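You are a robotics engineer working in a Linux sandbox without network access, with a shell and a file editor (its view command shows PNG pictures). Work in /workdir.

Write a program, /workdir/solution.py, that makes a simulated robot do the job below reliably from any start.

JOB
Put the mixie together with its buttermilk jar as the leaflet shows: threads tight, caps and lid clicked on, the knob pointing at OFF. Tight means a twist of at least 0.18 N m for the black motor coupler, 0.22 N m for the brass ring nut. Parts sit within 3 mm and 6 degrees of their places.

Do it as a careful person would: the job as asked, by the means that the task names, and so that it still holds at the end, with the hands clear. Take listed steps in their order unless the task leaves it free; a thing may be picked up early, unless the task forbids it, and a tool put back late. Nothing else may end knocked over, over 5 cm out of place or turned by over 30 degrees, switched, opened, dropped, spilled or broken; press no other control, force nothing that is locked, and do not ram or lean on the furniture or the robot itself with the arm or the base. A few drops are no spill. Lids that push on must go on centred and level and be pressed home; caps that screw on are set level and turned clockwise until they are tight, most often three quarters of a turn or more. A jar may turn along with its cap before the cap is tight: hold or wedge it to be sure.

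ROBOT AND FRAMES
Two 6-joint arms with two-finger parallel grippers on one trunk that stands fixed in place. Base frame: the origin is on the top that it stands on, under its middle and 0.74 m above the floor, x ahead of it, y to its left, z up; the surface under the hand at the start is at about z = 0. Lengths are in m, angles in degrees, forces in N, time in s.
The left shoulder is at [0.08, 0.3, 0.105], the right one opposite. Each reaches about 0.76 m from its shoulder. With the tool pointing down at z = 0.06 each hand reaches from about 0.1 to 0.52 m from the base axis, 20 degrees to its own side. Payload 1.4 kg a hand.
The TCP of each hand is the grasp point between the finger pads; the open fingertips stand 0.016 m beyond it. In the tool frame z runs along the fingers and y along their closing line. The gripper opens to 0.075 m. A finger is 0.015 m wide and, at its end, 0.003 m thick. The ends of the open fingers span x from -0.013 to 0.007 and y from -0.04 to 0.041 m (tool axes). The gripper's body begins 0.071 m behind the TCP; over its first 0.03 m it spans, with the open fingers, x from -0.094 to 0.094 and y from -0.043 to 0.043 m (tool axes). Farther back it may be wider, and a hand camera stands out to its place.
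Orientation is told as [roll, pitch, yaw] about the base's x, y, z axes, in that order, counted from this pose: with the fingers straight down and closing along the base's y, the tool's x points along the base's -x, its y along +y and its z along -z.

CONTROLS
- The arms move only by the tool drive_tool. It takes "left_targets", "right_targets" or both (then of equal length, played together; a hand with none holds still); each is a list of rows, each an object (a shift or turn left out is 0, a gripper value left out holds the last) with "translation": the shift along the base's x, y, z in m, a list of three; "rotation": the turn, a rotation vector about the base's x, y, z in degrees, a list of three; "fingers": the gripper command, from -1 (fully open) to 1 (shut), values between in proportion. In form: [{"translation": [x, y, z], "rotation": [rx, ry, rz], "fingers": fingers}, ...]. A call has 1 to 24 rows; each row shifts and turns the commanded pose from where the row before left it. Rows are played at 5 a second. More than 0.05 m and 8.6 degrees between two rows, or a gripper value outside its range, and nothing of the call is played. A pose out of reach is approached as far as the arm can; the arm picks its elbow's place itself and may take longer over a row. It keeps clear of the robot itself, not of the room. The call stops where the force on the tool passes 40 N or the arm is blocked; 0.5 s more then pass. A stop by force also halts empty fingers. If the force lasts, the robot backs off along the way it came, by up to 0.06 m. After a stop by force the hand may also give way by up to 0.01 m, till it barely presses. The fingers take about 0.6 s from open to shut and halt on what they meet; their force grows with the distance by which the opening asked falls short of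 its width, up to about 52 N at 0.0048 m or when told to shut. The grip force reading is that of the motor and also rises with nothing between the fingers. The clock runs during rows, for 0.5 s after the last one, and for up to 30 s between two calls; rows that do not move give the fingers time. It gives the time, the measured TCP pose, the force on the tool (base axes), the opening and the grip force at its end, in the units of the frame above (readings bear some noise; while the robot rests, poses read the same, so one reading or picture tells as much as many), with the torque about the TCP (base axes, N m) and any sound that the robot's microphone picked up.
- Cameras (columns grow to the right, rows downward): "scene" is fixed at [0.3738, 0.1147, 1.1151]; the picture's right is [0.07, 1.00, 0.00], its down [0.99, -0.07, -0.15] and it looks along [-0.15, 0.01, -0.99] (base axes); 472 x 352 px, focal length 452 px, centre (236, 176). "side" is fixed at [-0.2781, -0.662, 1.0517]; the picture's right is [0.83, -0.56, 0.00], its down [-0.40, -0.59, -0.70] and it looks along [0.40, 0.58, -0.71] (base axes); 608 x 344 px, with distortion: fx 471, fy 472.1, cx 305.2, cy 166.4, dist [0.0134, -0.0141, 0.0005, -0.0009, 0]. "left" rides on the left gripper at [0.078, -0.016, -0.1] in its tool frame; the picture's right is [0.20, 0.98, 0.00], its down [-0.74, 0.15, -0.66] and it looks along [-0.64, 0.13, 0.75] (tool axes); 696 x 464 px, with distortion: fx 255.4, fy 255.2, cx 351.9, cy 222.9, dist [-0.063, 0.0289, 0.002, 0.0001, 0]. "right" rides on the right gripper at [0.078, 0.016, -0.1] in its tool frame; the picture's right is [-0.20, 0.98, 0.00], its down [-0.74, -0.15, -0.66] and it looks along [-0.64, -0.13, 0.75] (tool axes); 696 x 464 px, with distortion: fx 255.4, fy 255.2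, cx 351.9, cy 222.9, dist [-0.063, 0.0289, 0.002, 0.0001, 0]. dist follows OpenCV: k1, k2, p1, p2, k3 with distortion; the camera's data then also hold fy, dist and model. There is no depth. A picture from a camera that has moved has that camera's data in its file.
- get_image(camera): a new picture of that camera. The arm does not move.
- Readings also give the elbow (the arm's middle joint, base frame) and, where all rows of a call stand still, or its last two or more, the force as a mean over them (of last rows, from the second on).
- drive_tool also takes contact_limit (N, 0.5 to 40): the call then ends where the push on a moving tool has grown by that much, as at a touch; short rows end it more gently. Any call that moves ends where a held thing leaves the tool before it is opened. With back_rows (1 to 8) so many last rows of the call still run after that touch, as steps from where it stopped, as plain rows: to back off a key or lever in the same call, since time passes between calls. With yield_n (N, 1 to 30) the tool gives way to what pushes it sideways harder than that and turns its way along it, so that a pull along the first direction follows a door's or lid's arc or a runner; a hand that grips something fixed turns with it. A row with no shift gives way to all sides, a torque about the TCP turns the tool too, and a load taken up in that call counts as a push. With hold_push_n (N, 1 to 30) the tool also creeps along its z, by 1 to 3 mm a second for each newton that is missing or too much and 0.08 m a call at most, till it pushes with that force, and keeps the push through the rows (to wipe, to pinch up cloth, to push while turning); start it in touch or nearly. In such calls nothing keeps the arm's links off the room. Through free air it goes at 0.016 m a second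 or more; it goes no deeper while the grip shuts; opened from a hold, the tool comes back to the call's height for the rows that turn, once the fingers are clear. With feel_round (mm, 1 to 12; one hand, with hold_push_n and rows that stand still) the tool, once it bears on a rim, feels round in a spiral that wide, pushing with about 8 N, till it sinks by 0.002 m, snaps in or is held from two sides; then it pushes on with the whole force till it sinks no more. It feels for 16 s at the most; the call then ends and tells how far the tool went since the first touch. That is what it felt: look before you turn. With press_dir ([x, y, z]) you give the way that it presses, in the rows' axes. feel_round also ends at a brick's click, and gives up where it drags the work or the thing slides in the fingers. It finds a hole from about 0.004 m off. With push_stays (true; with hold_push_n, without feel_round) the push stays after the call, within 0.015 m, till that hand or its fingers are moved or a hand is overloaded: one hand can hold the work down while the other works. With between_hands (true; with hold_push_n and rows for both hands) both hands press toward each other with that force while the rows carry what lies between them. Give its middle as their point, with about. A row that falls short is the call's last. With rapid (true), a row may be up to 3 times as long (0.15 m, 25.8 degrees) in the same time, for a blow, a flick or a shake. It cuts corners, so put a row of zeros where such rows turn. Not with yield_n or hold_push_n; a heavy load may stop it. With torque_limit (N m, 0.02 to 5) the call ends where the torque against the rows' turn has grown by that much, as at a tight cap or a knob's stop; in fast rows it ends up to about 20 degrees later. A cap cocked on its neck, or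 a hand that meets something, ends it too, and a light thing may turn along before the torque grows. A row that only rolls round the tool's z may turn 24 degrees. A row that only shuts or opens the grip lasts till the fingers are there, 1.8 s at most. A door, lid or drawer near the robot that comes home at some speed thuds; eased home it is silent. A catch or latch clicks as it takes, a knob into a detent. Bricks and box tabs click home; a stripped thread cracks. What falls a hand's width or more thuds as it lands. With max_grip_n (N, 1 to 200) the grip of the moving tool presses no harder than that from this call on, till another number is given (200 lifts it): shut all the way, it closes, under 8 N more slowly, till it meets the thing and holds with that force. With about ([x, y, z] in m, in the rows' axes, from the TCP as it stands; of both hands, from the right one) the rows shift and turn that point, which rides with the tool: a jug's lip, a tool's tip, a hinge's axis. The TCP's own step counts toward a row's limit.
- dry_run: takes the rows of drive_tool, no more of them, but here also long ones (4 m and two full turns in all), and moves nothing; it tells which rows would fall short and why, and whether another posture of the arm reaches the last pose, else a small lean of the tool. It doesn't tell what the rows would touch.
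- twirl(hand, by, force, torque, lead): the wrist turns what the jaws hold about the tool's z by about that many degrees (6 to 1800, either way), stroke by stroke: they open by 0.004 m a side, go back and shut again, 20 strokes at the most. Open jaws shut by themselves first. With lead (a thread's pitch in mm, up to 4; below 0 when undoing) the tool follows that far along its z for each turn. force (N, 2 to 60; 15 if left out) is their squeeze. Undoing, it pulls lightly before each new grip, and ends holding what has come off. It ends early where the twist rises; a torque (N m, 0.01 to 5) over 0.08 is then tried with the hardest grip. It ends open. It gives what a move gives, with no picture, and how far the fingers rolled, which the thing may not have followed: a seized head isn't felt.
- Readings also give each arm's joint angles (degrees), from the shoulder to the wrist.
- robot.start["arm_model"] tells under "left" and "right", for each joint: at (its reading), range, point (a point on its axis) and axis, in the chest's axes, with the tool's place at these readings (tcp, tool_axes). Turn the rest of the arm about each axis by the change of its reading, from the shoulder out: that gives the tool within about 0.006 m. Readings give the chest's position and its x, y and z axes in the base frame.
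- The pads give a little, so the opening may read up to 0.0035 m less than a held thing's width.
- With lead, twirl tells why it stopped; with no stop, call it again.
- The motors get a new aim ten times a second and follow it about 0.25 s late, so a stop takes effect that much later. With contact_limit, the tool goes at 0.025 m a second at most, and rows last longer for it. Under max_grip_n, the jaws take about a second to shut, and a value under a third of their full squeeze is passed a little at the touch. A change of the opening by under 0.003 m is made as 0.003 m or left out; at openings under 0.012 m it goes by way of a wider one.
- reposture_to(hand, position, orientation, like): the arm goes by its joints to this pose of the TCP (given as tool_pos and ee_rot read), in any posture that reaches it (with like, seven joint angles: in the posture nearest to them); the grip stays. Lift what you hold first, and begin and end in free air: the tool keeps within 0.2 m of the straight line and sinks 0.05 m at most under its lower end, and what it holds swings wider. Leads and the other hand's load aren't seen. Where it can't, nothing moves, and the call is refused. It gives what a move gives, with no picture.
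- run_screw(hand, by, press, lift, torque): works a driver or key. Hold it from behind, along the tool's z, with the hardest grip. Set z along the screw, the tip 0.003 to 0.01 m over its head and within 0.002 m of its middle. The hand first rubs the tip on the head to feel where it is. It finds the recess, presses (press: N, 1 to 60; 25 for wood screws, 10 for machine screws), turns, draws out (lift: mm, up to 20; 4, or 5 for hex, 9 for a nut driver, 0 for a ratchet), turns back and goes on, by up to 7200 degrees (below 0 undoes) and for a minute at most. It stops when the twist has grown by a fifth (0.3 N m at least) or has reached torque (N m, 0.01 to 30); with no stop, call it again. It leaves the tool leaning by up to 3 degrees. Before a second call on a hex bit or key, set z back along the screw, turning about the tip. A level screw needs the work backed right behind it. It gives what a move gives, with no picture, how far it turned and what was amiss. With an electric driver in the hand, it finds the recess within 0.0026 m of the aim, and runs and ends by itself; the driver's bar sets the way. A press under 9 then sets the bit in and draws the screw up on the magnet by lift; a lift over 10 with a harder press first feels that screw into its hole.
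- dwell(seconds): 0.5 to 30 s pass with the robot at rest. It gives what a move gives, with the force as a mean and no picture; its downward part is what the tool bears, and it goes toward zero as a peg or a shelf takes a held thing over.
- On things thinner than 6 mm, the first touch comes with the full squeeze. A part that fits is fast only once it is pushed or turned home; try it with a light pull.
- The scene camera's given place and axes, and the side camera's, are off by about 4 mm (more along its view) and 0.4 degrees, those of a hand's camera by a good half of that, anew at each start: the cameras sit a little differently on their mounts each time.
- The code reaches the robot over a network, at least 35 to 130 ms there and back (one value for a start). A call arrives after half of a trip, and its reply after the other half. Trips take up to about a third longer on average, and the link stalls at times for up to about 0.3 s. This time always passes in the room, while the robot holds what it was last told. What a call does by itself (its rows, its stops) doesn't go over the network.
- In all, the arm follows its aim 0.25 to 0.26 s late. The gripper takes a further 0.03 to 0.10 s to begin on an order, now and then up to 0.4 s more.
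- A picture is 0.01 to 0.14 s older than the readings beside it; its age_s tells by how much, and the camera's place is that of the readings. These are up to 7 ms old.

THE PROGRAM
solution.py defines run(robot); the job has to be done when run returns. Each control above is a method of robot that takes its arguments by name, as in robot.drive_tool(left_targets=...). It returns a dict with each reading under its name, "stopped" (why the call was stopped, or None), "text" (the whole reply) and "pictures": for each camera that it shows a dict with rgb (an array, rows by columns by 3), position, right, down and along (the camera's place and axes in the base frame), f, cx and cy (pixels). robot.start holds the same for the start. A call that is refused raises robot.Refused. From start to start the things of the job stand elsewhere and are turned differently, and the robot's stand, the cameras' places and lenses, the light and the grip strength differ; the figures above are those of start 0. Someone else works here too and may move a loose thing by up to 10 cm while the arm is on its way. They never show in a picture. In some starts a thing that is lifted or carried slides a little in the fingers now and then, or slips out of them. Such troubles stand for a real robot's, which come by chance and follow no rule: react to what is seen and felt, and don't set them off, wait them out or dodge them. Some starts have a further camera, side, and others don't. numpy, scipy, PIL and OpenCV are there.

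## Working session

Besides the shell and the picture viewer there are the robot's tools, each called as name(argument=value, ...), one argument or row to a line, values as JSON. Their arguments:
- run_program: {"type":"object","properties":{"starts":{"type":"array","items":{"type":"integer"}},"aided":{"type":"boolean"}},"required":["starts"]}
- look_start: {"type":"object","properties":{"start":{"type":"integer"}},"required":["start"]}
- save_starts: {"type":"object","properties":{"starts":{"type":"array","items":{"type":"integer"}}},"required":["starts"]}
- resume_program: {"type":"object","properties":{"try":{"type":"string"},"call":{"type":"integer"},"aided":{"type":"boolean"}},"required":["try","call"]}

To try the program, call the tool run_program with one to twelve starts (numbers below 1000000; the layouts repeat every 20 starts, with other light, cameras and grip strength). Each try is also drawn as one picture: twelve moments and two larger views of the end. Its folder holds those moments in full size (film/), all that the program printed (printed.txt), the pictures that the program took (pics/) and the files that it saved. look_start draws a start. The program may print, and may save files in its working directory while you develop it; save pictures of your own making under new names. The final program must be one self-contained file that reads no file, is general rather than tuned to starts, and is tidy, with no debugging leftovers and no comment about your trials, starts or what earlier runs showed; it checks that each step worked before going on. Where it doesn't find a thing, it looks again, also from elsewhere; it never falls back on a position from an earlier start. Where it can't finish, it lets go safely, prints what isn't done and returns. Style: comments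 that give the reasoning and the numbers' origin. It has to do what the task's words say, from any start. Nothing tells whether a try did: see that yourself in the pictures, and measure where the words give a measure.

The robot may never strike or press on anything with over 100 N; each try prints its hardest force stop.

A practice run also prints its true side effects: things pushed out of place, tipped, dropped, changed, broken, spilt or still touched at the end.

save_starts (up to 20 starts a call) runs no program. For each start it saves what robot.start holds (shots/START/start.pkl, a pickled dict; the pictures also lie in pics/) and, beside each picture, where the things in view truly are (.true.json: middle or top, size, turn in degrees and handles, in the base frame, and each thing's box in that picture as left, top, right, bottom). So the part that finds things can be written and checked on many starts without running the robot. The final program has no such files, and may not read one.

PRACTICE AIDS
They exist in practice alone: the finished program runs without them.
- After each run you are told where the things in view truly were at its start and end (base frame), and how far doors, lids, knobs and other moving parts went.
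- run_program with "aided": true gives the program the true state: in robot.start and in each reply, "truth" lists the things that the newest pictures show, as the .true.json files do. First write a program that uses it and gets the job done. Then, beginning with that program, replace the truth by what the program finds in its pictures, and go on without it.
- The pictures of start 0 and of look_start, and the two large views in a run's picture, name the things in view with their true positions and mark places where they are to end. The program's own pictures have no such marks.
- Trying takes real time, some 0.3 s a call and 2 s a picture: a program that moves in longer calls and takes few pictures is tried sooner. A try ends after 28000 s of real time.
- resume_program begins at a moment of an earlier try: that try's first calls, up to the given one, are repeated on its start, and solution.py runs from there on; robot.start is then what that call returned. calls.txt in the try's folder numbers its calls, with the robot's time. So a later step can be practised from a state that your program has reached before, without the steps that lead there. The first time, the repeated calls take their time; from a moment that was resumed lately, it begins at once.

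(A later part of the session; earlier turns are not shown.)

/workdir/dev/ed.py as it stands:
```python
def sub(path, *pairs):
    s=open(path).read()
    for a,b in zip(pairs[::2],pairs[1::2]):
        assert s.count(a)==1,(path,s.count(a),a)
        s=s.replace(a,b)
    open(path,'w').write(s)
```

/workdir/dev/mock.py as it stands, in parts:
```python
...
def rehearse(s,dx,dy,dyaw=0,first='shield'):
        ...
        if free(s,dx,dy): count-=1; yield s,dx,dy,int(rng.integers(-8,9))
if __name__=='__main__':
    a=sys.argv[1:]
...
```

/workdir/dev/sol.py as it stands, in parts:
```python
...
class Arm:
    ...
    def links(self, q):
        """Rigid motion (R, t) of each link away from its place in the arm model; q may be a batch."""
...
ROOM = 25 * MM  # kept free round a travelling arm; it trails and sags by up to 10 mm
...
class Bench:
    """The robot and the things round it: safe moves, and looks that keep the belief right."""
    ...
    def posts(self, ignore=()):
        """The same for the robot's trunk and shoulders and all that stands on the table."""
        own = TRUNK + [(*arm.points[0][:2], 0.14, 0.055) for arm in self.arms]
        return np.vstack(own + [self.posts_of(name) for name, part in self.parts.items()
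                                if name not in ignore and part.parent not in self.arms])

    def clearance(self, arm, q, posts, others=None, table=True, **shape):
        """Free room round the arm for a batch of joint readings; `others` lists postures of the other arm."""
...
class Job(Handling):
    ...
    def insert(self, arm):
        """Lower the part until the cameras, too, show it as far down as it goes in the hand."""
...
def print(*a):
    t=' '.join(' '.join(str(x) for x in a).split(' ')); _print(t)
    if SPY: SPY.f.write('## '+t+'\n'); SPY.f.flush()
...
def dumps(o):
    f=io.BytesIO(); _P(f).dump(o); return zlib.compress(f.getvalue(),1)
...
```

```bash
cd /workdir && python3 - <<'EOF'
from PIL import Image, ImageDraw
fs=['656_left','657_right','705_left','706_right','727_left','728_right']
im=Image.new('RGB',(696*3//1,464*2))
for k,f in enumerate(fs):
    a=Image.open(f'runs/060_start280/pics/{f}.png'); ImageDraw.Draw(a).text((5,5),f,fill='yellow'); im.paste(a,(696*(k//2),464*(k%2)))
im.resize((1392,619)).save('pics/o.png')
EOF
awk '{printf "%s:%s%s ", $1,$2,substr($4,1,1)}' runs/060_start284/calls.txt | cut -d' ' -f185-250; echo; for s in 282 325; do echo == $s; tail -130 runs/060_start$s/calls.txt | awk '{printf "%s:%s%s ", $1,$2,substr($4,1,1)}'; echo; done; grep -n "CHECKPOINT spindle" -B28 runs/056_start264/calls.log | cut -c1-150
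```

```text
185:332.1d 186:333.2d 187:337.0d 188:338.8d 189:338.8g 190:338.9g 191:341.0d 192:345.4d 193:346.6d 194:350.4d 195:350.4g 196:350.5g 197:352.6d 198:357.7d 199:358.8d 200:362.6d 201:362.7g 202:362.7g 203:364.9d 204:368.9d 205:370.1d 206:373.9d 207:373.9g 208:374.0g 209:376.1d 210:379.8d 211:380.9d 212:384.7d 213:384.8g 214:384.8g 215:387.0d 216:389.6d 217:390.3d 218:391.1d 219:391.9d 220:392.6d 221:393.4d 222:394.5d 223:397.3d 224:399.0d 225:400.8d 226:400.9g 227:400.9g 228:403.1d 229:404.1d 230:405.4d 231:406.1d 232:407.7d 233:409.7d 234:409.7g 235:409.8g 236:419.2d 237:420.2d 238:424.1d 239:424.2g 240:425.9d 241:426.0g 242:428.6d 243:428.6g 244:430.6d 245:432.4d 246:434.3d 247:436.3d 248:436.4g 249:442.3d 250:442.3g

== 282
815:1442.5g 816:1444.4d 817:1446.2d 818:1448.0d 819:1449.8d 820:1451.8d 821:1451.9g 822:1457.0d 823:1457.1g 824:1463.3d 825:1464.3d 826:1464.4g 827:1464.5g 828:1466.8d 829:1466.8g 830:1467.0g 831:1469.6d 832:1471.4d 833:1473.2d 834:1475.0d 835:1476.8d 836:1476.9g 837:1477.0g 838:1479.7d 839:1481.5d 840:1483.3d 841:1485.1d 842:1485.2g 843:1485.3g 844:1487.8d 845:1489.4d 846:1491.0d 847:1493.4d 848:1495.0d 849:1498.4d 850:1500.2d 851:1502.0d 852:1503.8d 853:1505.7d 854:1507.5d 855:1509.1d 856:1512.1d 857:1512.2g 858:1512.3g 859:1514.6d 860:1516.9d 861:1517.0g 862:1517.1g 863:1521.0d 864:1521.1g 865:1522.4d 866:1522.5g 867:1524.4d 868:1526.3d 869:1528.2d 870:1530.0d 871:1531.9d 872:1534.1d 873:1535.7d 874:1535.8g 875:1535.9g 876:1542.8d 877:1543.5d 878:1543.6g 879:1549.3d 880:1549.4g 881:1562.4d 882:1563.4d 883:1563.5g 884:1565.2d 885:1565.2g 886:1567.1d 887:1567.2g 888:1569.1d 889:1570.9d 890:1572.7d 891:1574.5d 892:1576.5d 893:1578.6d 894:1578.7g 895:1585.0d 896:1589.7d 897:1595.1d 898:1596.1d 899:1597.7d 900:1599.3d 901:1601.5d 902:1601.6g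 903:1607.9d 904:1611.5d 905:1611.6g 906:1617.7d 907:1618.7d 908:1618.8g 909:1618.9g 910:1621.1d 911:1621.1g 912:1621.2g 913:1623.5d 914:1625.3d 915:1627.1d 916:1628.9d 917:1629.0g 918:1629.1g 919:1631.1d 920:1632.7d 921:1635.2d 922:1637.0d 923:1640.2d 924:1641.8d 925:1643.8d 926:1645.8d 927:1647.8d 928:1650.8d 929:1650.9g 930:1651.0g 931:1653.0d 932:1656.1d 933:1656.2g 934:1656.3g 935:1662.3d 936:1663.3d 937:1664.9d 938:1666.5d 939:1672.3d 940:1673.1d 941:1674.3d 942:1676.0d 943:1677.5d 944:1678.8d 
== 325
755:1292.0d 756:1292.1g 757:1293.8d 758:1293.9g 759:1295.9d 760:1296.0g 761:1298.0d 762:1299.8d 763:1301.8d 764:1302.0g 765:1308.3d 766:1309.4d 767:1309.5g 768:1311.7d 769:1311.8g 770:1311.9g 771:1314.3d 772:1314.4g 773:1314.5g 774:1317.0d 775:1318.9d 776:1320.7d 777:1320.8g 778:1320.9g 779:1323.2d 780:1324.9d 781:1326.5d 782:1328.9d 783:1330.6d 784:1334.0d 785:1336.0d 786:1337.9d 787:1340.1d 788:1340.2g 789:1340.3g 790:1342.7d 791:1344.6d 792:1344.7g 793:1344.9g 794:1351.6d 795:1352.7d 796:1355.5d 797:1355.6g 798:1361.6d 799:1361.8g 800:1374.3d 801:1379.7d 802:1380.7d 803:1380.8g 804:1382.5d 805:1382.6g 806:1384.7d 807:1384.8g 808:1386.7d 809:1388.5d 810:1390.6d 811:1392.7d 812:1392.8g 813:1394.2d 814:1401.0d 815:1406.4d 816:1408.4d 817:1408.5g 818:1415.3d 819:1416.5d 820:1422.5d 821:1423.3d 822:1424.9d 823:1427.9d 824:1429.6d 825:1431.8d 826:1431.9g 827:1433.7d 828:1438.5d 829:1438.6g 830:1445.1d 831:1446.1d 832:1446.2g 833:1446.3g 834:1448.5d 835:1448.7g 836:1448.8g 837:1451.2d 838:1453.1d 839:1454.9d 840:1456.7d 841:1458.6d 842:1458.7g 843:1458.8g 844:1461.2d 845:1463.1d 846:1464.9d 847:1466.7d 848:1468.6d 849:1468.7g 850:1468.8g 851:1471.2d 852:1473.1d 853:1474.9d 854:1476.7d 855:1476.8g 856:1477.0g 857:1479.2d 858:1480.8d 859:1482.5d 860:1484.9d 861:1486.5d 862:1490.0d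 863:1491.8d 864:1493.7d 865:1495.5d 866:1497.3d 867:1499.8d 868:1499.9g 869:1500.0g 870:1502.2d 871:1506.6d 872:1506.7g 873:1506.9g 874:1513.0d 875:1514.0d 876:1515.6d 877:1517.4d 878:1519.1d 879:1525.0d 880:1529.0d 881:1530.2d 882:1531.8d 883:1533.5d 884:1534.7d 
465-214 t382.2 drive l n1 [-0.1 0.1 0.4] [-0.1 -0. -2.] {'max_grip_n': 48} -> [311.9 97.3 132.] [-0.1 -7.4 -31.7] F[4.3 -3.5 5.8] T[-0.2 0.23 0.48] g3
466-#  tighten [-2. 2.3 4.8] 3.2
467-215 t383.5 drive l n3 [0.7 -0.5 4.2] [-0.8 -0.7 3.2] [0.01] -> [311.7 97.5 130.4] [0.1 -7.3 -31.3] F[2.1 -1.4 0.7] T[0.0 0.01 0.06] g36.7/0.0
468-216 t385.9 drive l n9 [1.5 -0.3 -0.8] [0.2 -0.4 51.2] -> [313.2 95.8 130.] [0.1 -8.0 19.2] F[0.9 -1.4 0.1] T[-0.02 0.02 -0.04] g36.7/0.0
469-#  settle [0.1 1.6 1.1] [0.3 0.6 0.2]
470-217 t387.8 drive l n6 [0.5 1.1 0.9] [0.2 0.5 0.2] -> [313. 98.4 134.6] [0.5 -7.6 19.7] F[-1.7 1.0 -0.2] T[0.01 0.03 0.03] g36.7/0.0
471-#  settle [ 0.6 -1.4 -3.6] [-0. 0.1 -0.3]
472-218 t389.6 drive l n6 [0.3 -1. -3.3] [0. 0.1 -0.3] -> [312.9 97.6 129.9] [0.7 -7.5 19.6] F[0.1 -0.5 0.3] T[0.02 0.03 0.02] g36.7/0.0
473-#  settle [ 0.3 -0.7 0.8] [-0.1 -0. -0.3]
474-219 image left
475-220 image right
476-#  look 220 0.4s coup:0.73 spac:0.92 seal:0.82 lid:0.83 moto:0.75 nut:0.89 shie:0.83 fing:0.84 | coupler [320.5 97.8 108. ] tilt[-0.2 -0.2] yaw 45
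477-221 t392.1 drive l n4 [0. 0. 0.] [0. 0. 0.] {'max_grip_n': 25} [1.0] -> [313.3 97. 129.3] [0.6 -7.5 19.6] F[-0.9 -0.2 0.3] T[0.0 0.0 0.0] g30.9/21
478-222 t393.3 drive l n15 [-1.9 1.9 -4.9] [-1.7 3.6 -112.2] {'torque_limit': 0.25} -> [314.2 96.7 129.3] [0.2 -7.6 8.3] F[-0.6 -1.4 0.3] T[0.38 0.04 
479-#  stroke 101 [ 3.8 0.4 -2. ] True
480-223 t394.6 drive l n1 [-1.1 0.8 -4.1] [0.9 0.8 -2.1] {'max_grip_n': 48} -> [313.9 96.4 129.] [0.3 -7.5 8.0] F[-2.1 1.6 0.0] T[-0.13 -0.02 0.09] g3
481-#  tighten [-1.3 -0.2 0.9] 1.7
482-224 t395.5 drive l n1 [-0. 0. 0.] [-0. 0. -2.] {'max_grip_n': 48} -> [313.9 96.3 129.] [0.3 -7.5 7.5] F[-2.8 2.4 -0.8] T[-0.23 0.0 0.33] g30.8/44.
483-#  tighten [-2.3 0. 3.3] 3.2
484-225 t396.3 drive l n1 [-0. 0. 0.] [-0. 0. -2.] {'max_grip_n': 48} -> [313.9 96.4 129.] [0.2 -7.2 6.1] F[-6.0 2.6 -0.2] T[-0.05 -0.17 0.52] g30.8/4
485-#  tighten [-0.5 -1.7 5.2] 3.7
486-226 t397.9 drive l n5 [2.1 0.3 1.2] [-0.6 -0.4 3.8] [-0.12] -> [314.4 96.9 125.9] [0.5 -7.1 7.0] F[1.7 -0.6 0.9] T[-0.01 0.01 -0.01] g41.8/0.0
487-227 t400.2 drive l n8 [0.5 0.4 40.4] [0.1 0.1 0.9] -> [314.6 96.9 166.9] [0.3 -7.2 7.6] F[-1.2 0.8 -1.4] T[-0.03 -0.05 -0.06] g41.8/0.1
488-228 image left
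489-229 image right
490-#  look 229 0.4s coup:0.75 spac:0.85 seal:0.85 lid:0.79 moto:0.77 whip:0.77 nut:0.87 shie:0.83 fing:0.86 | coupler [320.4 97.9 108. ] tilt[-0. -0.
491-#  relook 229 0.4s coup:0.75 spac:0.85 seal:0.85 lid:0.79 moto:0.77 whip:0.77 nut:0.87 shie:0.83 fing:0.86 | coupler [320.4 98. 108. ] tilt[ 0.1 -
492-#  HOME? coupler [0.4 0.2 0. ] 0.2 0
493:#  CHECKPOINT spindle 229 t 400.2 real 656
--
532-#  relook 249 0.4s spin:0.79 lid:0.81 moto:0.79 whip:0.85 nut:0.85 coup:0.75 shie:0.80 cap:0.86 fing:0.80 knob:0.89 | spindle [317.3 96. 149.5] ti
533-250 t445.8 drive l n5 [0.5 -0.1 -16.5] [-0.2 -0.1 -0.] -> [308.8 100.4 171.7] [-1.1 -24.5 -35.6] F[2.1 -0.5 1.3] T[0.02 0.06 0.02] g7.0/41.1
534-251 image left
535-252 image right
536-#  look 252 0.4s spin:0.86 lid:0.87 moto:0.76 whip:0.84 nut:0.84 coup:0.66 shie:0.78 cap:0.88 fing:0.79 knob:0.89 | spindle [318.1 96.8 131.5] til
537-#  relook 252 0.4s spin:0.86 lid:0.87 moto:0.76 whip:0.84 nut:0.84 coup:0.65 shie:0.79 cap:0.88 fing:0.80 knob:0.91 | spindle [318.1 96.8 131.5] t
538-253 t448.8 drive l n6 [-0.2 -0.2 -4.] [-0. 0. -0.] -> [307.7 100.6 168.2] [-1.0 -24.5 -35.7] F[1.2 -0.7 0.2] T[-0.01 0.05 -0.02] g7.0/40.9
539-#  settle [2.9 0.3 2.9] [-0.4 -0.9 -0.3]
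540-254 t450.6 drive l n6 [1.9 0.4 2.3] [-0.4 -0.7 -0.3] -> [310. 101.3 169.8] [-1.1 -25.5 -35.6] F[1.0 -1.6 1.5] T[0.0 0.04 0.02] g7.0/41.1
541-#  settle [0.2 0.1 1.1] [ 0.2 -0.1 -0.3]
542-255 t452.4 drive l n6 [0.4 -0.1 1.4] [0.2 -0.2 -0.2] -> [309.9 101.6 172.5] [-0.8 -25.4 -36.2] F[-0.6 -0.4 0.1] T[0.0 0.07 0.01] g7.0/40.7
543-#  settle [ 0.5 -0.6 -1.5] [-0. -0. 0.2]
544-256 t454.3 drive l n6 [0.2 -0.3 -1.7] [0. 0. 0.1] -> [310. 101.3 171.1] [-0.8 -25.3 -36.2] F[0.9 -0.2 0.0] T[0.04 0.03 -0.02] g7.0/41.4
545-#  settle [ 0.1 -0.2 -0.6] [-0. -0. 0.1]
546-257 image left
547-258 image right
548-#  look 258 0.4s spin:0.87 lid:0.89 moto:0.77 whip:0.85 nut:0.84 coup:0.68 shie:0.77 cap:0.85 fing:0.79 knob:0.89 | spindle [320.4 98.3 131.2] til
549-#  relook 258 0.4s spin:0.87 lid:0.88 moto:0.76 whip:0.85 nut:0.82 coup:0.69 shie:0.77 cap:0.85 fing:0.79 knob:0.89 | spindle [320.5 98.1 131. ] t
550-#  miss [ 0.3 0.5 12.2]
551-259 t457.4 drive l n6 [-0.5 -0.5 0.2] [-0.1 -0. -0.1] -> [310.6 100.6 171.] [-0.8 -25.5 -36.2] F[0.2 -0.6 0.4] T[0.02 0.01 -0.04] g7.0/41.0
552-#  settle [-1. 0.2 -0.2] [0. 0.1 0. ]
553-260 t459.2 drive l n6 [-1. -0.1 -0.1] [0. 0.1 -0.] -> [309.5 100.1 171.] [-0.8 -25.4 -36.2] F[0.8 -0.8 0.3] T[0.03 0.03 -0.02] g7.0/41.1
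554-#  settle [-0.2 0.3 -0.1] [-0. -0. -0.1]
555-261 image left
556-262 image right
557-#  look 262 0.4s spin:0.88 lid:0.89 moto:0.76 whip:0.85 nut:0.84 coup:0.66 shie:0.76 cap:0.85 fing:0.79 knob:0.89 | spindle [320.2 97.5 130.9] til
558-#  relook 262 0.4s spin:0.88 lid:0.89 moto:0.76 whip:0.85 nut:0.84 coup:0.66 shie:0.76 cap:0.85 fing:0.79 knob:0.86 | spindle [320.1 97.5 130.9] t
559-#  miss [ 0.1 -0.2 12. ]
560:#  CHECKPOINT spindle over 262 t 459.2 real 744
561-263 t462.0 drive l n5 [0. -0.1 -7.9] [-0. -0. 0.] -> [309.2 99.9 161.7] [-0.8 -25.2 -36.2] F[1.8 -1.4 0.3] T[-0.01 0.02 -0.05] g7.0/41.0
562-#  lower [-0.3 -0.2 2.4] 0 0
563-264 t463.6 drive l n5 [0.1 -0. -8.] [0. -0. 0.] -> [309.5 100. 159.] [-0.9 -25.8 -36.1] F[1.3 -1.0 5.4] T[0.09 0.16 -0.01] g7.0/40.7
564-#  lower [ 0.1 -0.5 -0.3] 0 5
565-265 t465.0 drive l n4 [-1.6 1.4 1.2] [0.5 0.6 0.] -> [309.6 100.3 159.] [-0.9 -25.8 -36.1] F[-0.5 0.1 1.4] T[-0.01 0.04 0.02] g7.0/40.8
566-266 image left
567-267 image right
568-#  look 267 0.4s spin:0.88 lid:0.88 moto:0.78 whip:0.86 nut:0.82 coup:0.79 shie:0.79 cap:0.84 fing:0.77 knob:0.92 | spindle [320.3 97. 119.1] tilt
569-#  relook 267 0.4s spin:0.88 lid:0.88 moto:0.77 whip:0.86 nut:0.82 coup:0.79 shie:0.79 cap:0.84 fing:0.77 knob:0.92 | spindle [320.3 97.1 119.1] t
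570:#  CHECKPOINT spindle down 267 t 465.0 real 755
```

View /workdir/pics/o.png

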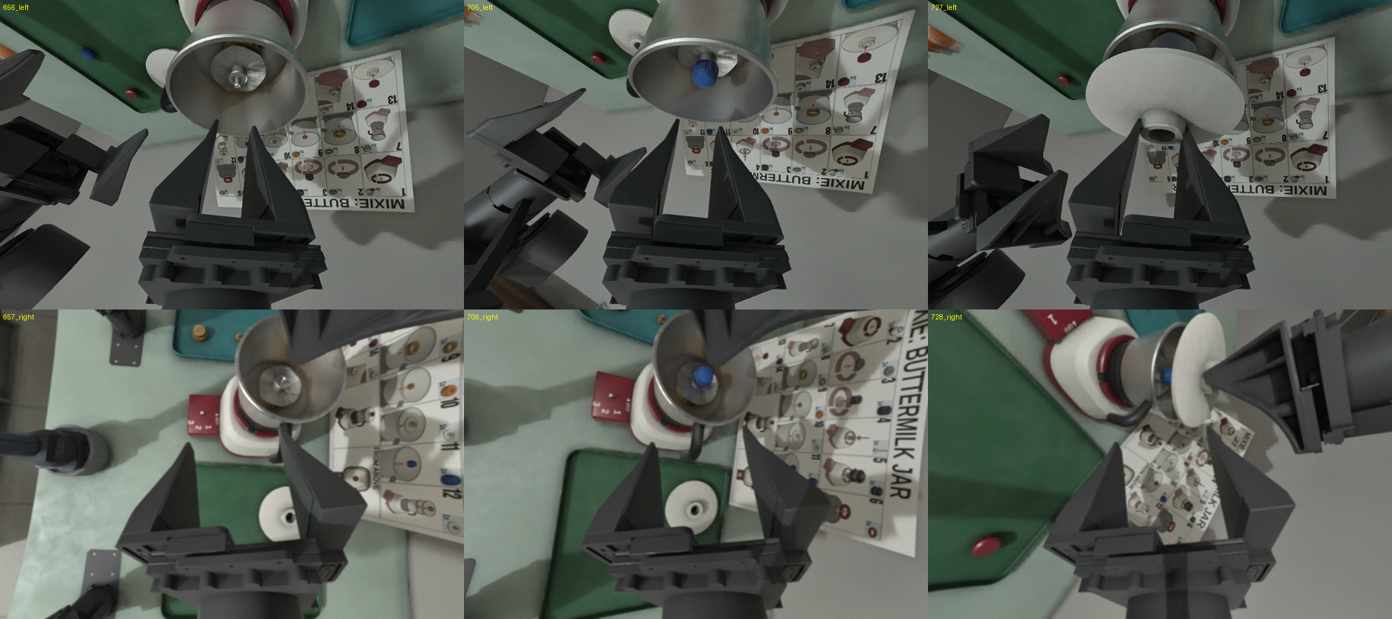

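```bash
cd /workdir && cmp solution.py old/final_060.py && cat > solution.py <<'EOF'
def run(robot):
    s = robot.start
    side = max(('left', 'right'), key=lambda h: s[h + '_grip_force'])
    print(side, 'at resume: Tz', s[side + '_ft_torque'][2], 'gap', s[side + '_finger_gap'], 'yaw', s[side + '_ee_rot'][2])
    out = []
    for k in range(26):
        o = robot.drive_tool(**{side + '_targets': [{'rotation': [0, 0, 2]}]}, max_grip_n=48)
        out.append((o[side + '_ee_rot'][2], o[side + '_ft_torque'][2]))
    print('undoing (yaw, Tz):', out)
EOF
```

```text
(no output)
```

resume_program(
  try="060_start284",
  call=231,
)

```text
start 284: the program ran to its end; ended at 426 s after 26 calls; force stops 0; side effects: mx coupler is still touched; picture: runs/061_start284/film.png
truly, at the start (base frame, m): mixie motor middle [0.282, 0.096, 0.059], turned -93.0 degrees; grey drip shield middle [0.242, -0.065, 0.008], turned -90.0 degrees; jar spindle middle [0.242, -0.225, 0.042], turned -90.0 degrees; black jar foot middle [0.218, 0.475, 0.037], turned -82.0 degrees; red seal middle [0.224, 0.299, 0.015], turned -82.0 degrees; steel mixie jar middle [0.388, 0.467, 0.038], turned -82.0 degrees; orange spacer middle [0.313, 0.311, 0.016], turned -82.0 degrees; wavy whipper middle [0.332, -0.16, 0.01], turned -90.0 degrees; black motor coupler middle [0.242, -0.145, 0.014], turned -90.0 degrees; brass ring nut middle [0.332, -0.07, 0.01], turned -90.0 degrees; blue spindle cap middle [0.332, -0.25, 0.013], turned -90.0 degrees; white jar lid middle [0.442, -0.11, 0.018], turned -90.0 degrees; red lid stopper middle [0.447, -0.26, 0.015], turned -90.0 degrees; speed knob middle [0.407, 0.324, 0.013], turned -82.0 degrees; dark green tray middle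 [0.357, -0.17, 0.007], turned -90.0 degrees; teal tray middle [0.32, 0.413, 0.011], turned -82.0 degrees
truly, at the end (base frame, m): mixie motor middle [0.282, 0.096, 0.059], turned -93.0 degrees; grey drip shield middle [0.312, 0.095, 0.104], turned -65.0 degrees; jar spindle middle [0.242, -0.225, 0.042], turned -90.0 degrees; black jar foot middle [0.218, 0.475, 0.037], turned -82.0 degrees; red seal middle [0.224, 0.299, 0.015], turned -82.0 degrees; steel mixie jar middle [0.388, 0.467, 0.038], turned -82.0 degrees; orange spacer middle [0.313, 0.311, 0.016], turned -82.0 degrees; wavy whipper middle [0.332, -0.16, 0.01], turned -90.0 degrees; black motor coupler middle [0.312, 0.095, 0.118], turned 15.0 degrees; brass ring nut middle [0.332, -0.07, 0.01], turned -90.0 degrees; blue spindle cap middle [0.332, -0.25, 0.013], turned -90.0 degrees; white jar lid middle [0.442, -0.11, 0.018], turned -90.0 degrees; red lid stopper middle [0.447, -0.26, 0.015], turned -90.0 degrees; speed knob middle [0.407, 0.324, 0.013], turned -82.0 degrees; dark green tray middle [0.357, -0.17, 0.007], turned -90.0 degrees; mixie leaflet middle [0.638, 0.11, 0.133], turned -90.0 degrees
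left at resume: Tz 0.43 gap 0.0308 yaw 14.9
undoing (yaw, Tz): [(15.2, 0.24), (15.1, -0.12), (15.5, -0.45), (16.5, -0.36), (18.9, -0.5), (20.8, -0.31), (23.1, -0.28), (25.6, -0.3), (27.9, -0.12), (30.7, -0.04), (32.4, -0.09), (34.3, -0.07), (36.7, -0.13), (38.9, -0.09), (41.0, -0.09), (42.9, -0.07), (44.7, -0.06), (47.0, -0.13), (49.0, -0.07), (51.0, -0.08), (53.5, 0.01), (54.9, -0.06), (57.2, -0.03), (59.2, -0.07), (61.0, -0.05), (63.2, -0.05)]
```

```bash
cd /workdir && python3 - <<'EOF'
L=[l.split() for l in open('runs/060_start282/calls.txt')]
t=[float(l[1]) for l in L]
short=[int(L[i][0]) for i in range(1,len(L)) if L[i][3].startswith('drive') and t[i]-t[i-1]<0.95]
print(short)
k=[s for s in short if 500<s<700][-1]
print(' '.join(f"{L[i][0]}:{t[i]-t[i-1]:.1f}{L[i][3][0]}" for i in range(k-22,k+10)))
EOF
```

```text
[185, 186, 187, 188, 196, 197, 198, 199, 200, 201, 202, 203, 204, 205, 206, 207, 208, 215, 216, 217, 225, 226, 227, 228, 568, 569, 576, 577, 578, 678, 680, 877, 940]
659:0.1g 660:2.6d 661:1.8d 662:1.8d 663:1.8d 664:0.1g 665:0.1g 666:2.3d 667:1.6d 668:1.6d 669:1.7d 670:1.4d 671:0.1g 672:0.1g 673:2.2d 674:2.7d 675:0.1g 676:0.1g 677:9.0d 678:0.9d 679:5.9d 680:0.8d 681:0.1g 682:1.8d 683:1.6d 684:1.6d 685:3.3d 686:0.0g 687:1.8d 688:0.0g 689:2.0d 690:0.1g
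```

resume_program(
  try="060_start282",
  call=578,
)

```text
start 282: the program ran to its end; ended at 1056 s after 26 calls; force stops 0; side effects: mx ring is still touched; picture: runs/062_start282/film.png
truly, at the start (base frame, m): mixie motor middle [0.311, 0.114, 0.059], turned -99.0 degrees; grey drip shield middle [0.238, -0.062, 0.008], turned -91.0 degrees; jar spindle middle [0.235, -0.222, 0.042], turned -91.0 degrees; black jar foot middle [0.232, 0.497, 0.037], turned -87.0 degrees; red seal middle [0.225, 0.321, 0.015], turned -87.0 degrees; steel mixie jar middle [0.401, 0.476, 0.038], turned -87.0 degrees; orange spacer middle [0.315, 0.326, 0.016], turned -87.0 degrees; wavy whipper middle [0.326, -0.158, 0.01], turned -91.0 degrees; black motor coupler middle [0.237, -0.142, 0.014], turned -91.0 degrees; brass ring nut middle [0.328, -0.069, 0.01], turned -91.0 degrees; blue spindle cap middle [0.325, -0.248, 0.013], turned -91.0 degrees; white jar lid middle [0.437, -0.111, 0.018], turned -91.0 degrees; red lid stopper middle [0.439, -0.261, 0.015], turned -91.0 degrees; speed knob middle [0.41, 0.332, 0.013], turned -87.0 degrees; dark green tray middle [0.351, -0.169, 0.007], turned -91.0 degrees; teal tray middle [0.329, 0.427, 0.011], turned -87.0 degrees
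truly, at the end (base frame, m): mixie motor middle [0.311, 0.114, 0.059], turned -99.0 degrees; grey drip shield middle [0.34, 0.11, 0.104], turned -62.0 degrees; black jar foot middle [0.337, 0.108, 0.135], turned 142.0 degrees; red seal middle [0.338, 0.11, 0.148], turned -158.0 degrees; steel mixie jar middle [0.334, 0.09, 0.184], turned -98.0 degrees; orange spacer middle [0.315, 0.326, 0.016], turned -87.0 degrees; wavy whipper middle [0.326, -0.158, 0.01], turned -91.0 degrees; black motor coupler middle [0.341, 0.109, 0.117], turned -44.0 degrees; brass ring nut middle [0.338, 0.111, 0.16], turned -46.0 degrees; blue spindle cap middle [0.325, -0.248, 0.013], turned -91.0 degrees; white jar lid middle [0.437, -0.111, 0.018], turned -91.0 degrees; red lid stopper middle [0.439, -0.261, 0.015], turned -91.0 degrees; speed knob middle [0.41, 0.332, 0.013], turned -87.0 degrees; dark green tray middle [0.351, -0.169, 0.007], turned -91.0 degrees; mixie leaflet middle [0.638, 0.11, 0.133], turned -90.0 degrees; teal tray middle [0.329, 0.427, 0.011], turned -87.0 degrees
left at resume: Tz 0.66 gap 0.0426 yaw 20.6
undoing (yaw, Tz): [(20.7, 0.22), (21.2, 0.06), (22.9, -0.05), (24.5, -0.13), (26.4, -0.03), (28.3, -0.11), (29.2, -0.35), (30.3, -0.45), (31.8, -0.64), (34.2, -0.38), (37.0, -0.28), (39.8, -0.07), (42.1, -0.14), (44.3, -0.05), (46.3, -0.09), (48.3, -0.1), (50.2, -0.05), (50.2, -0.09), (52.1, -0.08), (54.5, -0.07), (54.4, -0.02), (56.2, -0.03), (58.5, -0.13), (58.5, -0.1), (60.7, -0.1), (62.7, -0.07)]
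```

```bash
cd /workdir && cat > solution.py <<'EOF'
def run(robot):
    s = robot.start
    skip = ('wrist_force', 'ft_torque', 'chest', 'elbow', 'mean force', 'grip_force')
    print(' | '.join(l for l in s['text'].split('\n') if not any(k in l.split(':')[0] for k in skip))[:1100])
EOF
```

```text
(no output)
```

resume_program(
  try="060_start282",
  call=896,
)

```text
start 282: the program ran to its end; ended at 1590 s after 0 calls; force stops 0; side effects: mx knob is still touched; picture: runs/063_start282/film.png
truly, at the start (base frame, m): mixie motor middle [0.311, 0.114, 0.059], turned -99.0 degrees; grey drip shield middle [0.238, -0.062, 0.008], turned -91.0 degrees; jar spindle middle [0.235, -0.222, 0.042], turned -91.0 degrees; black jar foot middle [0.232, 0.497, 0.037], turned -87.0 degrees; red seal middle [0.225, 0.321, 0.015], turned -87.0 degrees; steel mixie jar middle [0.401, 0.476, 0.038], turned -87.0 degrees; orange spacer middle [0.315, 0.326, 0.016], turned -87.0 degrees; wavy whipper middle [0.326, -0.158, 0.01], turned -91.0 degrees; black motor coupler middle [0.237, -0.142, 0.014], turned -91.0 degrees; brass ring nut middle [0.328, -0.069, 0.01], turned -91.0 degrees; blue spindle cap middle [0.325, -0.248, 0.013], turned -91.0 degrees; white jar lid middle [0.437, -0.111, 0.018], turned -91.0 degrees; red lid stopper middle [0.439, -0.261, 0.015], turned -91.0 degrees; speed knob middle [0.41, 0.332, 0.013], turned -87.0 degrees; dark green tray middle [0.351, -0.169, 0.007], turned -91.0 degrees; teal tray middle [0.329, 0.427, 0.011], turned -87.0 degrees
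truly, at the end (base frame, m): mixie motor middle [0.311, 0.114, 0.059], turned -99.0 degrees; jar spindle middle [0.34, 0.109, 0.157], turned -52.0 degrees; black jar foot middle [0.339, 0.107, 0.133], turned 142.0 degrees; steel mixie jar middle [0.337, 0.088, 0.182], turned -98.0 degrees; orange spacer middle [0.34, 0.109, 0.169], turned -126.0 degrees; wavy whipper middle [0.34, 0.109, 0.179], turned -56.0 degrees; blue spindle cap middle [0.34, 0.109, 0.194], turned -58.0 degrees; white jar lid middle [0.34, 0.109, 0.224], turned -92.0 degrees; red lid stopper middle [0.34, 0.109, 0.24], turned -11.0 degrees; speed knob middle [0.18, 0.225, 0.703], turned -135.0 degrees; dark green tray middle [0.351, -0.169, 0.007], turned -91.0 degrees; mixie leaflet middle [0.638, 0.11, 0.133], turned -90.0 degrees
time: 1590.0 | left_tool_pos: [0.1872, 0.2242, 0.6885] | left_ee_rot: [-155.7, -39.8, 121.6] | left_finger_gap: 0.0346 | left_joint angles: [25.8, -38.1, 0.0, 72.9, 10.7, 91.9, 24.4] | left hand out of reach, approached as far as the arm can: row 20 (row 20: the arm can't take that pose from this posture; short by 0.021 m and 3.0 degrees) | right_tool_pos: [0.3308, -0.0075, 0.2612] | right_ee_rot: [44.9, 3.0, -15.7] | right_finger_gap: 0.0749 | right_joint angles: [30.0, 6.0, 0.0, 81.6, 58.2, 58.7, 56.8] | left joints allow a turn about the tool's z of: [0.0, 0.0]
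```

```bash
cd /workdir && cp old/final_060.py solution.py; wc dev/mock.py; cat dev/mock.py | cut -c1-220 | head -70; grep -n "def route" -A34 src/p5_bench.py | grep -n dbg
```

```text
  97  333 5500 dev/mock.py
"""mock.py start dx dy [dyaw] [first step] : ideal-robot rehearsal with the motor displaced (mm)."""
import sys,json,os; sys.path.insert(0,'/workdir/dev')
os.environ['OMP_NUM_THREADS']='1'; os.environ['OPENBLAS_NUM_THREADS']='1'
from c1 import *
import inspect
V=os.environ.get('V')
sol.dbg=(lambda *a:None) if not V else sol.dbg
sol.checkpoint=lambda *a:None
class Mock(Job):
    def setup(s): s.cmd={a:a.read for a in s.arms}; s.worst={}; s.now='survey'; s.notes=[]
    def note(s,kind,v):
        fr=[f.f_code.co_name for f in iter_frames()]
        ctx='<'.join([n for n in fr if n not in('note','play','drive','slide','mount','complete','go','<module>','rehearse')][:2])
        k=(s.now,kind)
        if v<s.worst.get(k,(9,))[0]: s.worst[k]=(v,ctx)
    def play(s,arm,rows,**o):
        qs=[]
        for r in rows:
            d=np.r_[r['translation'],np.radians(r.get('rotation',[0,0,0]))]
            if 'fingers' in r: arm.gap=FULL_GAP*(1-r['fingers'])/2
            if not d.any(): continue
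            s.cmd[arm]=s.cmd[arm].nudged(d); arm.arrive(s.cmd[arm],arm.q); qs.append(arm.q)
        if qs:
            qs=np.array(qs); far=np.array([[9,9,0,0.]]); other=s.other(arm)
            c,r=arm.balls(qs); oc,orad=other.balls(other.q)
            s.note('arms',(np.linalg.norm(c[:,:,None]-oc,axis=-1)-r[:,None]-orad).min()-.012)
            s.note('own'+arm.side[0],s.clearance(arm,qs,s.posts(s.parts),[],table=False).min()-.005)
            s.note('limit'+arm.side[0],(np.radians(1.3)-arm.beyond(qs).max())*180/np.pi*1e-3)
            if s.now=='knob' and not arm.held:
                s.note('mixie'+arm.side[0],s.clearance(arm,qs,np.vstack([s.posts_of(n) for n in('motor','jar','lid')]),[],table=False).min()+.002)
        return dict(stopped=None,text='')
    def look(s,arms,name,doubt=None): s.pictures=[]; s.agreement=dict(USUAL)
    def look_from(s,arm,q,names):
        s.make_way(arm,q); s.travel(arm,q); s.trust.update(dict.fromkeys(names,1.))
    def seek_turn(s,n): pass
    def clamp(s,arm,name): arm.gap=STEPS[name].width; arm.shut=True
    def stand_by(s,arm):
        super().stand_by(arm); o=s.other(arm); n=arm.held.name; st=STEPS[n]
        t=o.camera.pose().inv()(s.seat(n)+max(st.entry,st.depth)*Z); e=o.camera.pose().p-s.seat(n)
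        a=np.degrees(np.arctan2(t[:2],t[2])); g=s.goal(arm)
        s.notes.append(f'{n[:4]}:{arm.side[0]}{angle_between(g.R[:,2],-Z):.0f}F{min(arm.strength(arm.lean_to(g)),99):.0f}(d{np.linalg.norm(t)*1e3:.0f} e{np.degrees(np.arcsin(unit(e)[2])):.0f}'+(f' VIEW{a.round()}' if abs
    def lower(s,arm,push):
        s.slide(arm,[s.goal(arm,0,wrap(tool_yaw(arm.pose())-arm.bearing(s.seat(arm.held.name))))]); return 0
    def press(s,name):
        aim=Arm.aim; Arm.aim=lambda a,t,force=0,point=0: aim(a,t)
        try: super().press(name)
        except Failed as e: s.notes.append(f'[PRESS {e}]')
        finally: Arm.aim=aim
        s.clicks=1
    def stroke(s,arm,name,lean,end,drag,torque):
        s.k=getattr(s,'k',0)+1
        if s.k%4 in(1,2): s.slide(arm,s.sweep(arm,name,lean,end)); return False
        if s.k%4==3: s.notes.append(f'sw{tool_yaw(arm.pose())-end:.0f}')
        return True
def iter_frames():
    f=sys._getframe(1)
    while f: yield f; f=f.f_back
def rehearse(s,dx,dy,dyaw=0,first='shield'):
    b=bench(s,Mock); b.setup(); t0=time.time()
    for n,t in truth(s).items():
        p=true_pose(t)
        if n=='motor': p=p.shifted(np.array([dx,dy,0])*MM); p=p.turned(turn(Z,dyaw),p.p)
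        b.add(n,p,spread(1,1))
    b.homes={n:b.parts[n].pose().p for n in STEPS}; b.trust=dict.fromkeys(SHAPES,1.)
    sol.print=lambda *a:b.notes.append('['+' '.join(map(str,a))+']')
    ok='ok'
    try:
        for n,st in STEPS.items():
            b.now=n
            if list(STEPS).index(n)>=list(STEPS).index(first): b.complete(n)
```

```bash
cd /workdir && sed -n 70,97p dev/mock.py | cut -c1-200; cat > dev/rt.py <<'EOF'
"""collect every route problem of mock rehearsals -> /tmp/routes_<tag>.pkl ; rt.py tag start..."""
import sys,os,pickle; sys.path.insert(0,'/workdir/dev')
src=open('/workdir/dev/mock.py').read()
src=src[:src.index("if __name__")] if "if __name__" in src else src[:src.index("if sys.argv")]
exec(src)
OUT=[]
_route=Bench.route
def route(s,arm,goal,gap):
    st=sol.dumps(s) if False else None
    t=time.process_time(); q=_route(s,arm,goal,gap); t=time.process_time()-t
    fine=np.vstack([np.linspace(a,b,6)[:-1] for a,b in zip(q,q[1:])]+[q[-1:]])
    R,tt=arm.links(fine)[-1]; tcp=R@arm.tool0.p+tt; tz=(R@arm.tool0.R)[:,2,2]
    c=s.clearance(arm,fine,s.posts(),gap=gap)
    OUT.append(dict(step=s.now,side=arm.side[0],held=bool(arm.held),z=tcp[:,2].max(),tilt=np.degrees(np.arccos(-tz)).max(),
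        L=np.linalg.norm(np.diff(q,axis=0),axis=1).sum(),D=np.linalg.norm(q[-1]-q[0]),
        dip=min(c[0],c[-1],ROOM)-c.min(),cmin=c.min(),t=t))
    return q
Bench.route=route
import io,contextlib
for s in map(int,sys.argv[2:]):
    with contextlib.redirect_stdout(io.StringIO()) as f: rehearse(s,0,0)
    l=f.getvalue(); print(s,l[:40].split('\n')[0],re.findall(r'\[[a-zA-Z][^\]]*\]',l),flush=True)
pickle.dump(OUT,open(f'/tmp/routes_{sys.argv[1]}.pkl','wb'))
EOF
sed -i '1a import re' dev/rt.py
cat > dev/rs.py <<'EOF'
import sys,pickle,glob,numpy as np
for tag in sys.argv[1:]:
    O=sum((pickle.load(open(f,'rb')) for f in glob.glob(f'/tmp/routes_{tag}?.pkl')),[])
    g=lambda k,sel=O:np.array([o[k] for o in sel]); H=[o for o in O if o['held']]
    print(tag,len(O),'routes',len(H),'held | z>.4',(g('z')>.4).sum(),'z>.5',(g('z')>.5).sum(),'held z>.35',(g('z',H)>.35).sum(),'held z>.45',(g('z',H)>.45).sum(),
      '| detour>1.5rad',(g('L')-g('D')>1.5).sum(),'| dip>5mm',(g('dip')>.005).sum(),'dip>10',(g('dip')>.01).sum(),'max dip',round(g('dip').max()*1e3,1),'min c',round(g('cmin').min()*1e3,1),'| cpu',round(g('t').mean(),2))
    for o in sorted(O,key=lambda o:-o['z'])[:5]: print('   ',o['step'],o['side'],o['held'],*(f"{k}={o[k]:.3f}" for k in('z','tilt','L','D','dip','cmin')))
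EOF
ls shots | tr '\n' ' '
```

```text
            if list(STEPS).index(n)>=list(STEPS).index(first): b.complete(n)
            b.parts[n].reset(b.parts[st.base],Pose(None,st.seat),spread(1,1))
    except Failed as e: ok='FAIL'
    b.now='end'; b.retire()
    m=b.parts['motor'].pose()
    notes=[k+(f'x{c}' if c>1 else '') for k,c in ((k,len(list(g))) for k,g in itertools.groupby(b.notes)) if os.environ.get('A') or k[0]=='[' or 'VIEW' in k or k[:4]=='knob']
    sys.stdout.write(f"{ok} {s} {dx} {dy} {dyaw} hub{(m.p[:2]*1e3).round().astype(int)} {time.time()-t0:.0f}s "+' '.join(notes)+' || '+' '.join(f'{n}/{k}{v*1e3:.0f}@{c}' for (n,k),(v,c) in b.worst.ite
    return b
def free(s,dx,dy):
    things={t['name']:t for f in glob.glob(f'shots/{s}/pics/*.true.json') for t in json.load(open(f))['things']}
    m=true_pose(things['mixie motor']).shifted(np.array([dx,dy,0])*MM)
    pts=m(np.vstack([rounded_square(82,50,0),[(-142,40,0),(-142,0,0),(-142,-40,0)]])*MM)
    for n,t in things.items():
        if 'tray' in n:
            l=Pose(turn(Z,t['yaw']),t['centre']).inv()(pts)
            if ((abs(l[:,0])<t['size'][0]/2-.005)&(abs(l[:,1])<t['size'][1]/2-.005)).any(): return False
    return np.hypot(*pts[:,:2].T).min()>.055 and pts[:,0].max()<.55
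def cases(seed,count):
    rng=np.random.default_rng(seed)
    while count:
        s=int(rng.choice([*range(20),5,5,8,8])); a=rng.uniform(0,2*np.pi); r=rng.uniform(40,100)
        dx,dy=round(r*np.cos(a)),round(r*np.sin(a))
        if free(s,dx,dy): count-=1; yield s,dx,dy,int(rng.integers(-8,9))
if __name__=='__main__':
    a=sys.argv[1:]
    if a[0]=='r':
        for c in cases(int(a[1]),int(a[2])): rehearse(*c,*a[3:])
    else: rehearse(*map(int,a[:4]),*a[4:])
0 1 10 11 12 13 14 15 16 17 18 19 2 20 21 22 23 24 25 26 27 28 29 3 30 31 32 33 34 35 36 37 38 39 4 5 6 7 8 9 
```

```bash
cd /workdir && cat src/p*.py dev/harness.py > dev/sol.py && (timeout 560 python3 dev/rt.py oldA 2 5 9 13 17 > /tmp/a.txt 2>&1 & timeout 560 python3 dev/rt.py oldB 8 4 7 11 19 > /tmp/b.txt 2>&1; wait); cut -c1-200 /tmp/a.txt /tmp/b.txt; python3 dev/rs.py old
```

```text
Traceback (most recent call last):
  File "/workdir/dev/rt.py", line 23, in <module>
    l=f.getvalue(); print(s,l[:40].split('\n')[0],re.findall(r'\[[a-zA-Z][^\]]*\]',l),flush=True)
                    ~~~~~^^^^^^^^^^^^^^^^^^^^^^^^^^^^^^^^^^^^^^^^^^^^^^^^^^^^^^^^^^^^^^^^^^^^^^^^
TypeError: print() got an unexpected keyword argument 'flush'
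Traceback (most recent call last):
  File "/workdir/dev/rt.py", line 23, in <module>
    l=f.getvalue(); print(s,l[:40].split('\n')[0],re.findall(r'\[[a-zA-Z][^\]]*\]',l),flush=True)
                    ~~~~~^^^^^^^^^^^^^^^^^^^^^^^^^^^^^^^^^^^^^^^^^^^^^^^^^^^^^^^^^^^^^^^^^^^^^^^^
TypeError: print() got an unexpected keyword argument 'flush'Traceback (most recent call last):
  File "/workdir/dev/rs.py", line 6, in <module>
    '| detour>1.5rad',(g('L')-g('D')>1.5).sum(),'| dip>5mm',(g('dip')>.005).sum(),'dip>10',(g('dip')>.01).sum(),'max dip',round(g('dip').max()*1e3,1),'min c',round(g('cmin').min()*1e3,1),'| cpu',round(g('t').mean(),2))
                                                                                                                                ~~~~~~~~~~~~^^
    return umr_maximum(a, axis, None, out, keepdims, initial, where)
ValueError: zero-size array to reduction operation maximum which has no identity
```

```bash
cd /workdir && python3 - <<'EOF'
import sys; sys.path.insert(0,'dev')
from ed import sub
sub('dev/rt.py', """print(s,l[:40].split('\\n')[0],re.findall(r'\\[[a-zA-Z][^\\]]*\\]',l),flush=True)""", """sys.stdout.write(str((l[:30].split('hub')[0],re.findall(r'\\[[a-zA-Z][^\\]]*\\]',l)))+'\\n'); sys.stdout.flush()""")
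EOF
(timeout 560 python3 dev/rt.py oldA 2 5 9 13 17 > /tmp/a.txt 2>&1 & timeout 560 python3 dev/rt.py oldB 8 4 7 11 19 > /tmp/b.txt 2>&1; wait); cut -c1-200 /tmp/a.txt /tmp/b.txt; python3 dev/rs.py old
```

```text
('ok 2 0 0 0 ', [])
('ok 5 0 0 0 ', [])
('ok 9 0 0 0 ', [])
('ok 13 0 0 0 ', [])
('ok 17 0 0 0 ', [])
('ok 8 0 0 0 ', [])
('ok 4 0 0 0 ', [])
('ok 7 0 0 0 ', [])
('ok 11 0 0 0 ', [])
('ok 19 0 0 0 ', [])
old 658 routes 137 held | z>.4 1 z>.5 0 held z>.35 2 held z>.45 0 | detour>1.5rad 0 | dip>5mm 0 dip>10 0 max dip 3.9 min c 7.5 | cpu 0.28
    knob l True z=0.438 tilt=82.592 L=2.849 D=1.880 dip=0.000 cmin=0.018
    knob l False z=0.383 tilt=65.877 L=1.894 D=1.173 dip=0.002 cmin=0.023
    lid l True z=0.354 tilt=61.728 L=1.355 D=1.076 dip=0.000 cmin=0.018
    knob l False z=0.353 tilt=60.114 L=1.701 D=1.039 dip=0.001 cmin=0.024
    knob l False z=0.333 tilt=52.810 L=1.711 D=1.187 dip=-0.001 cmin=0.026
```

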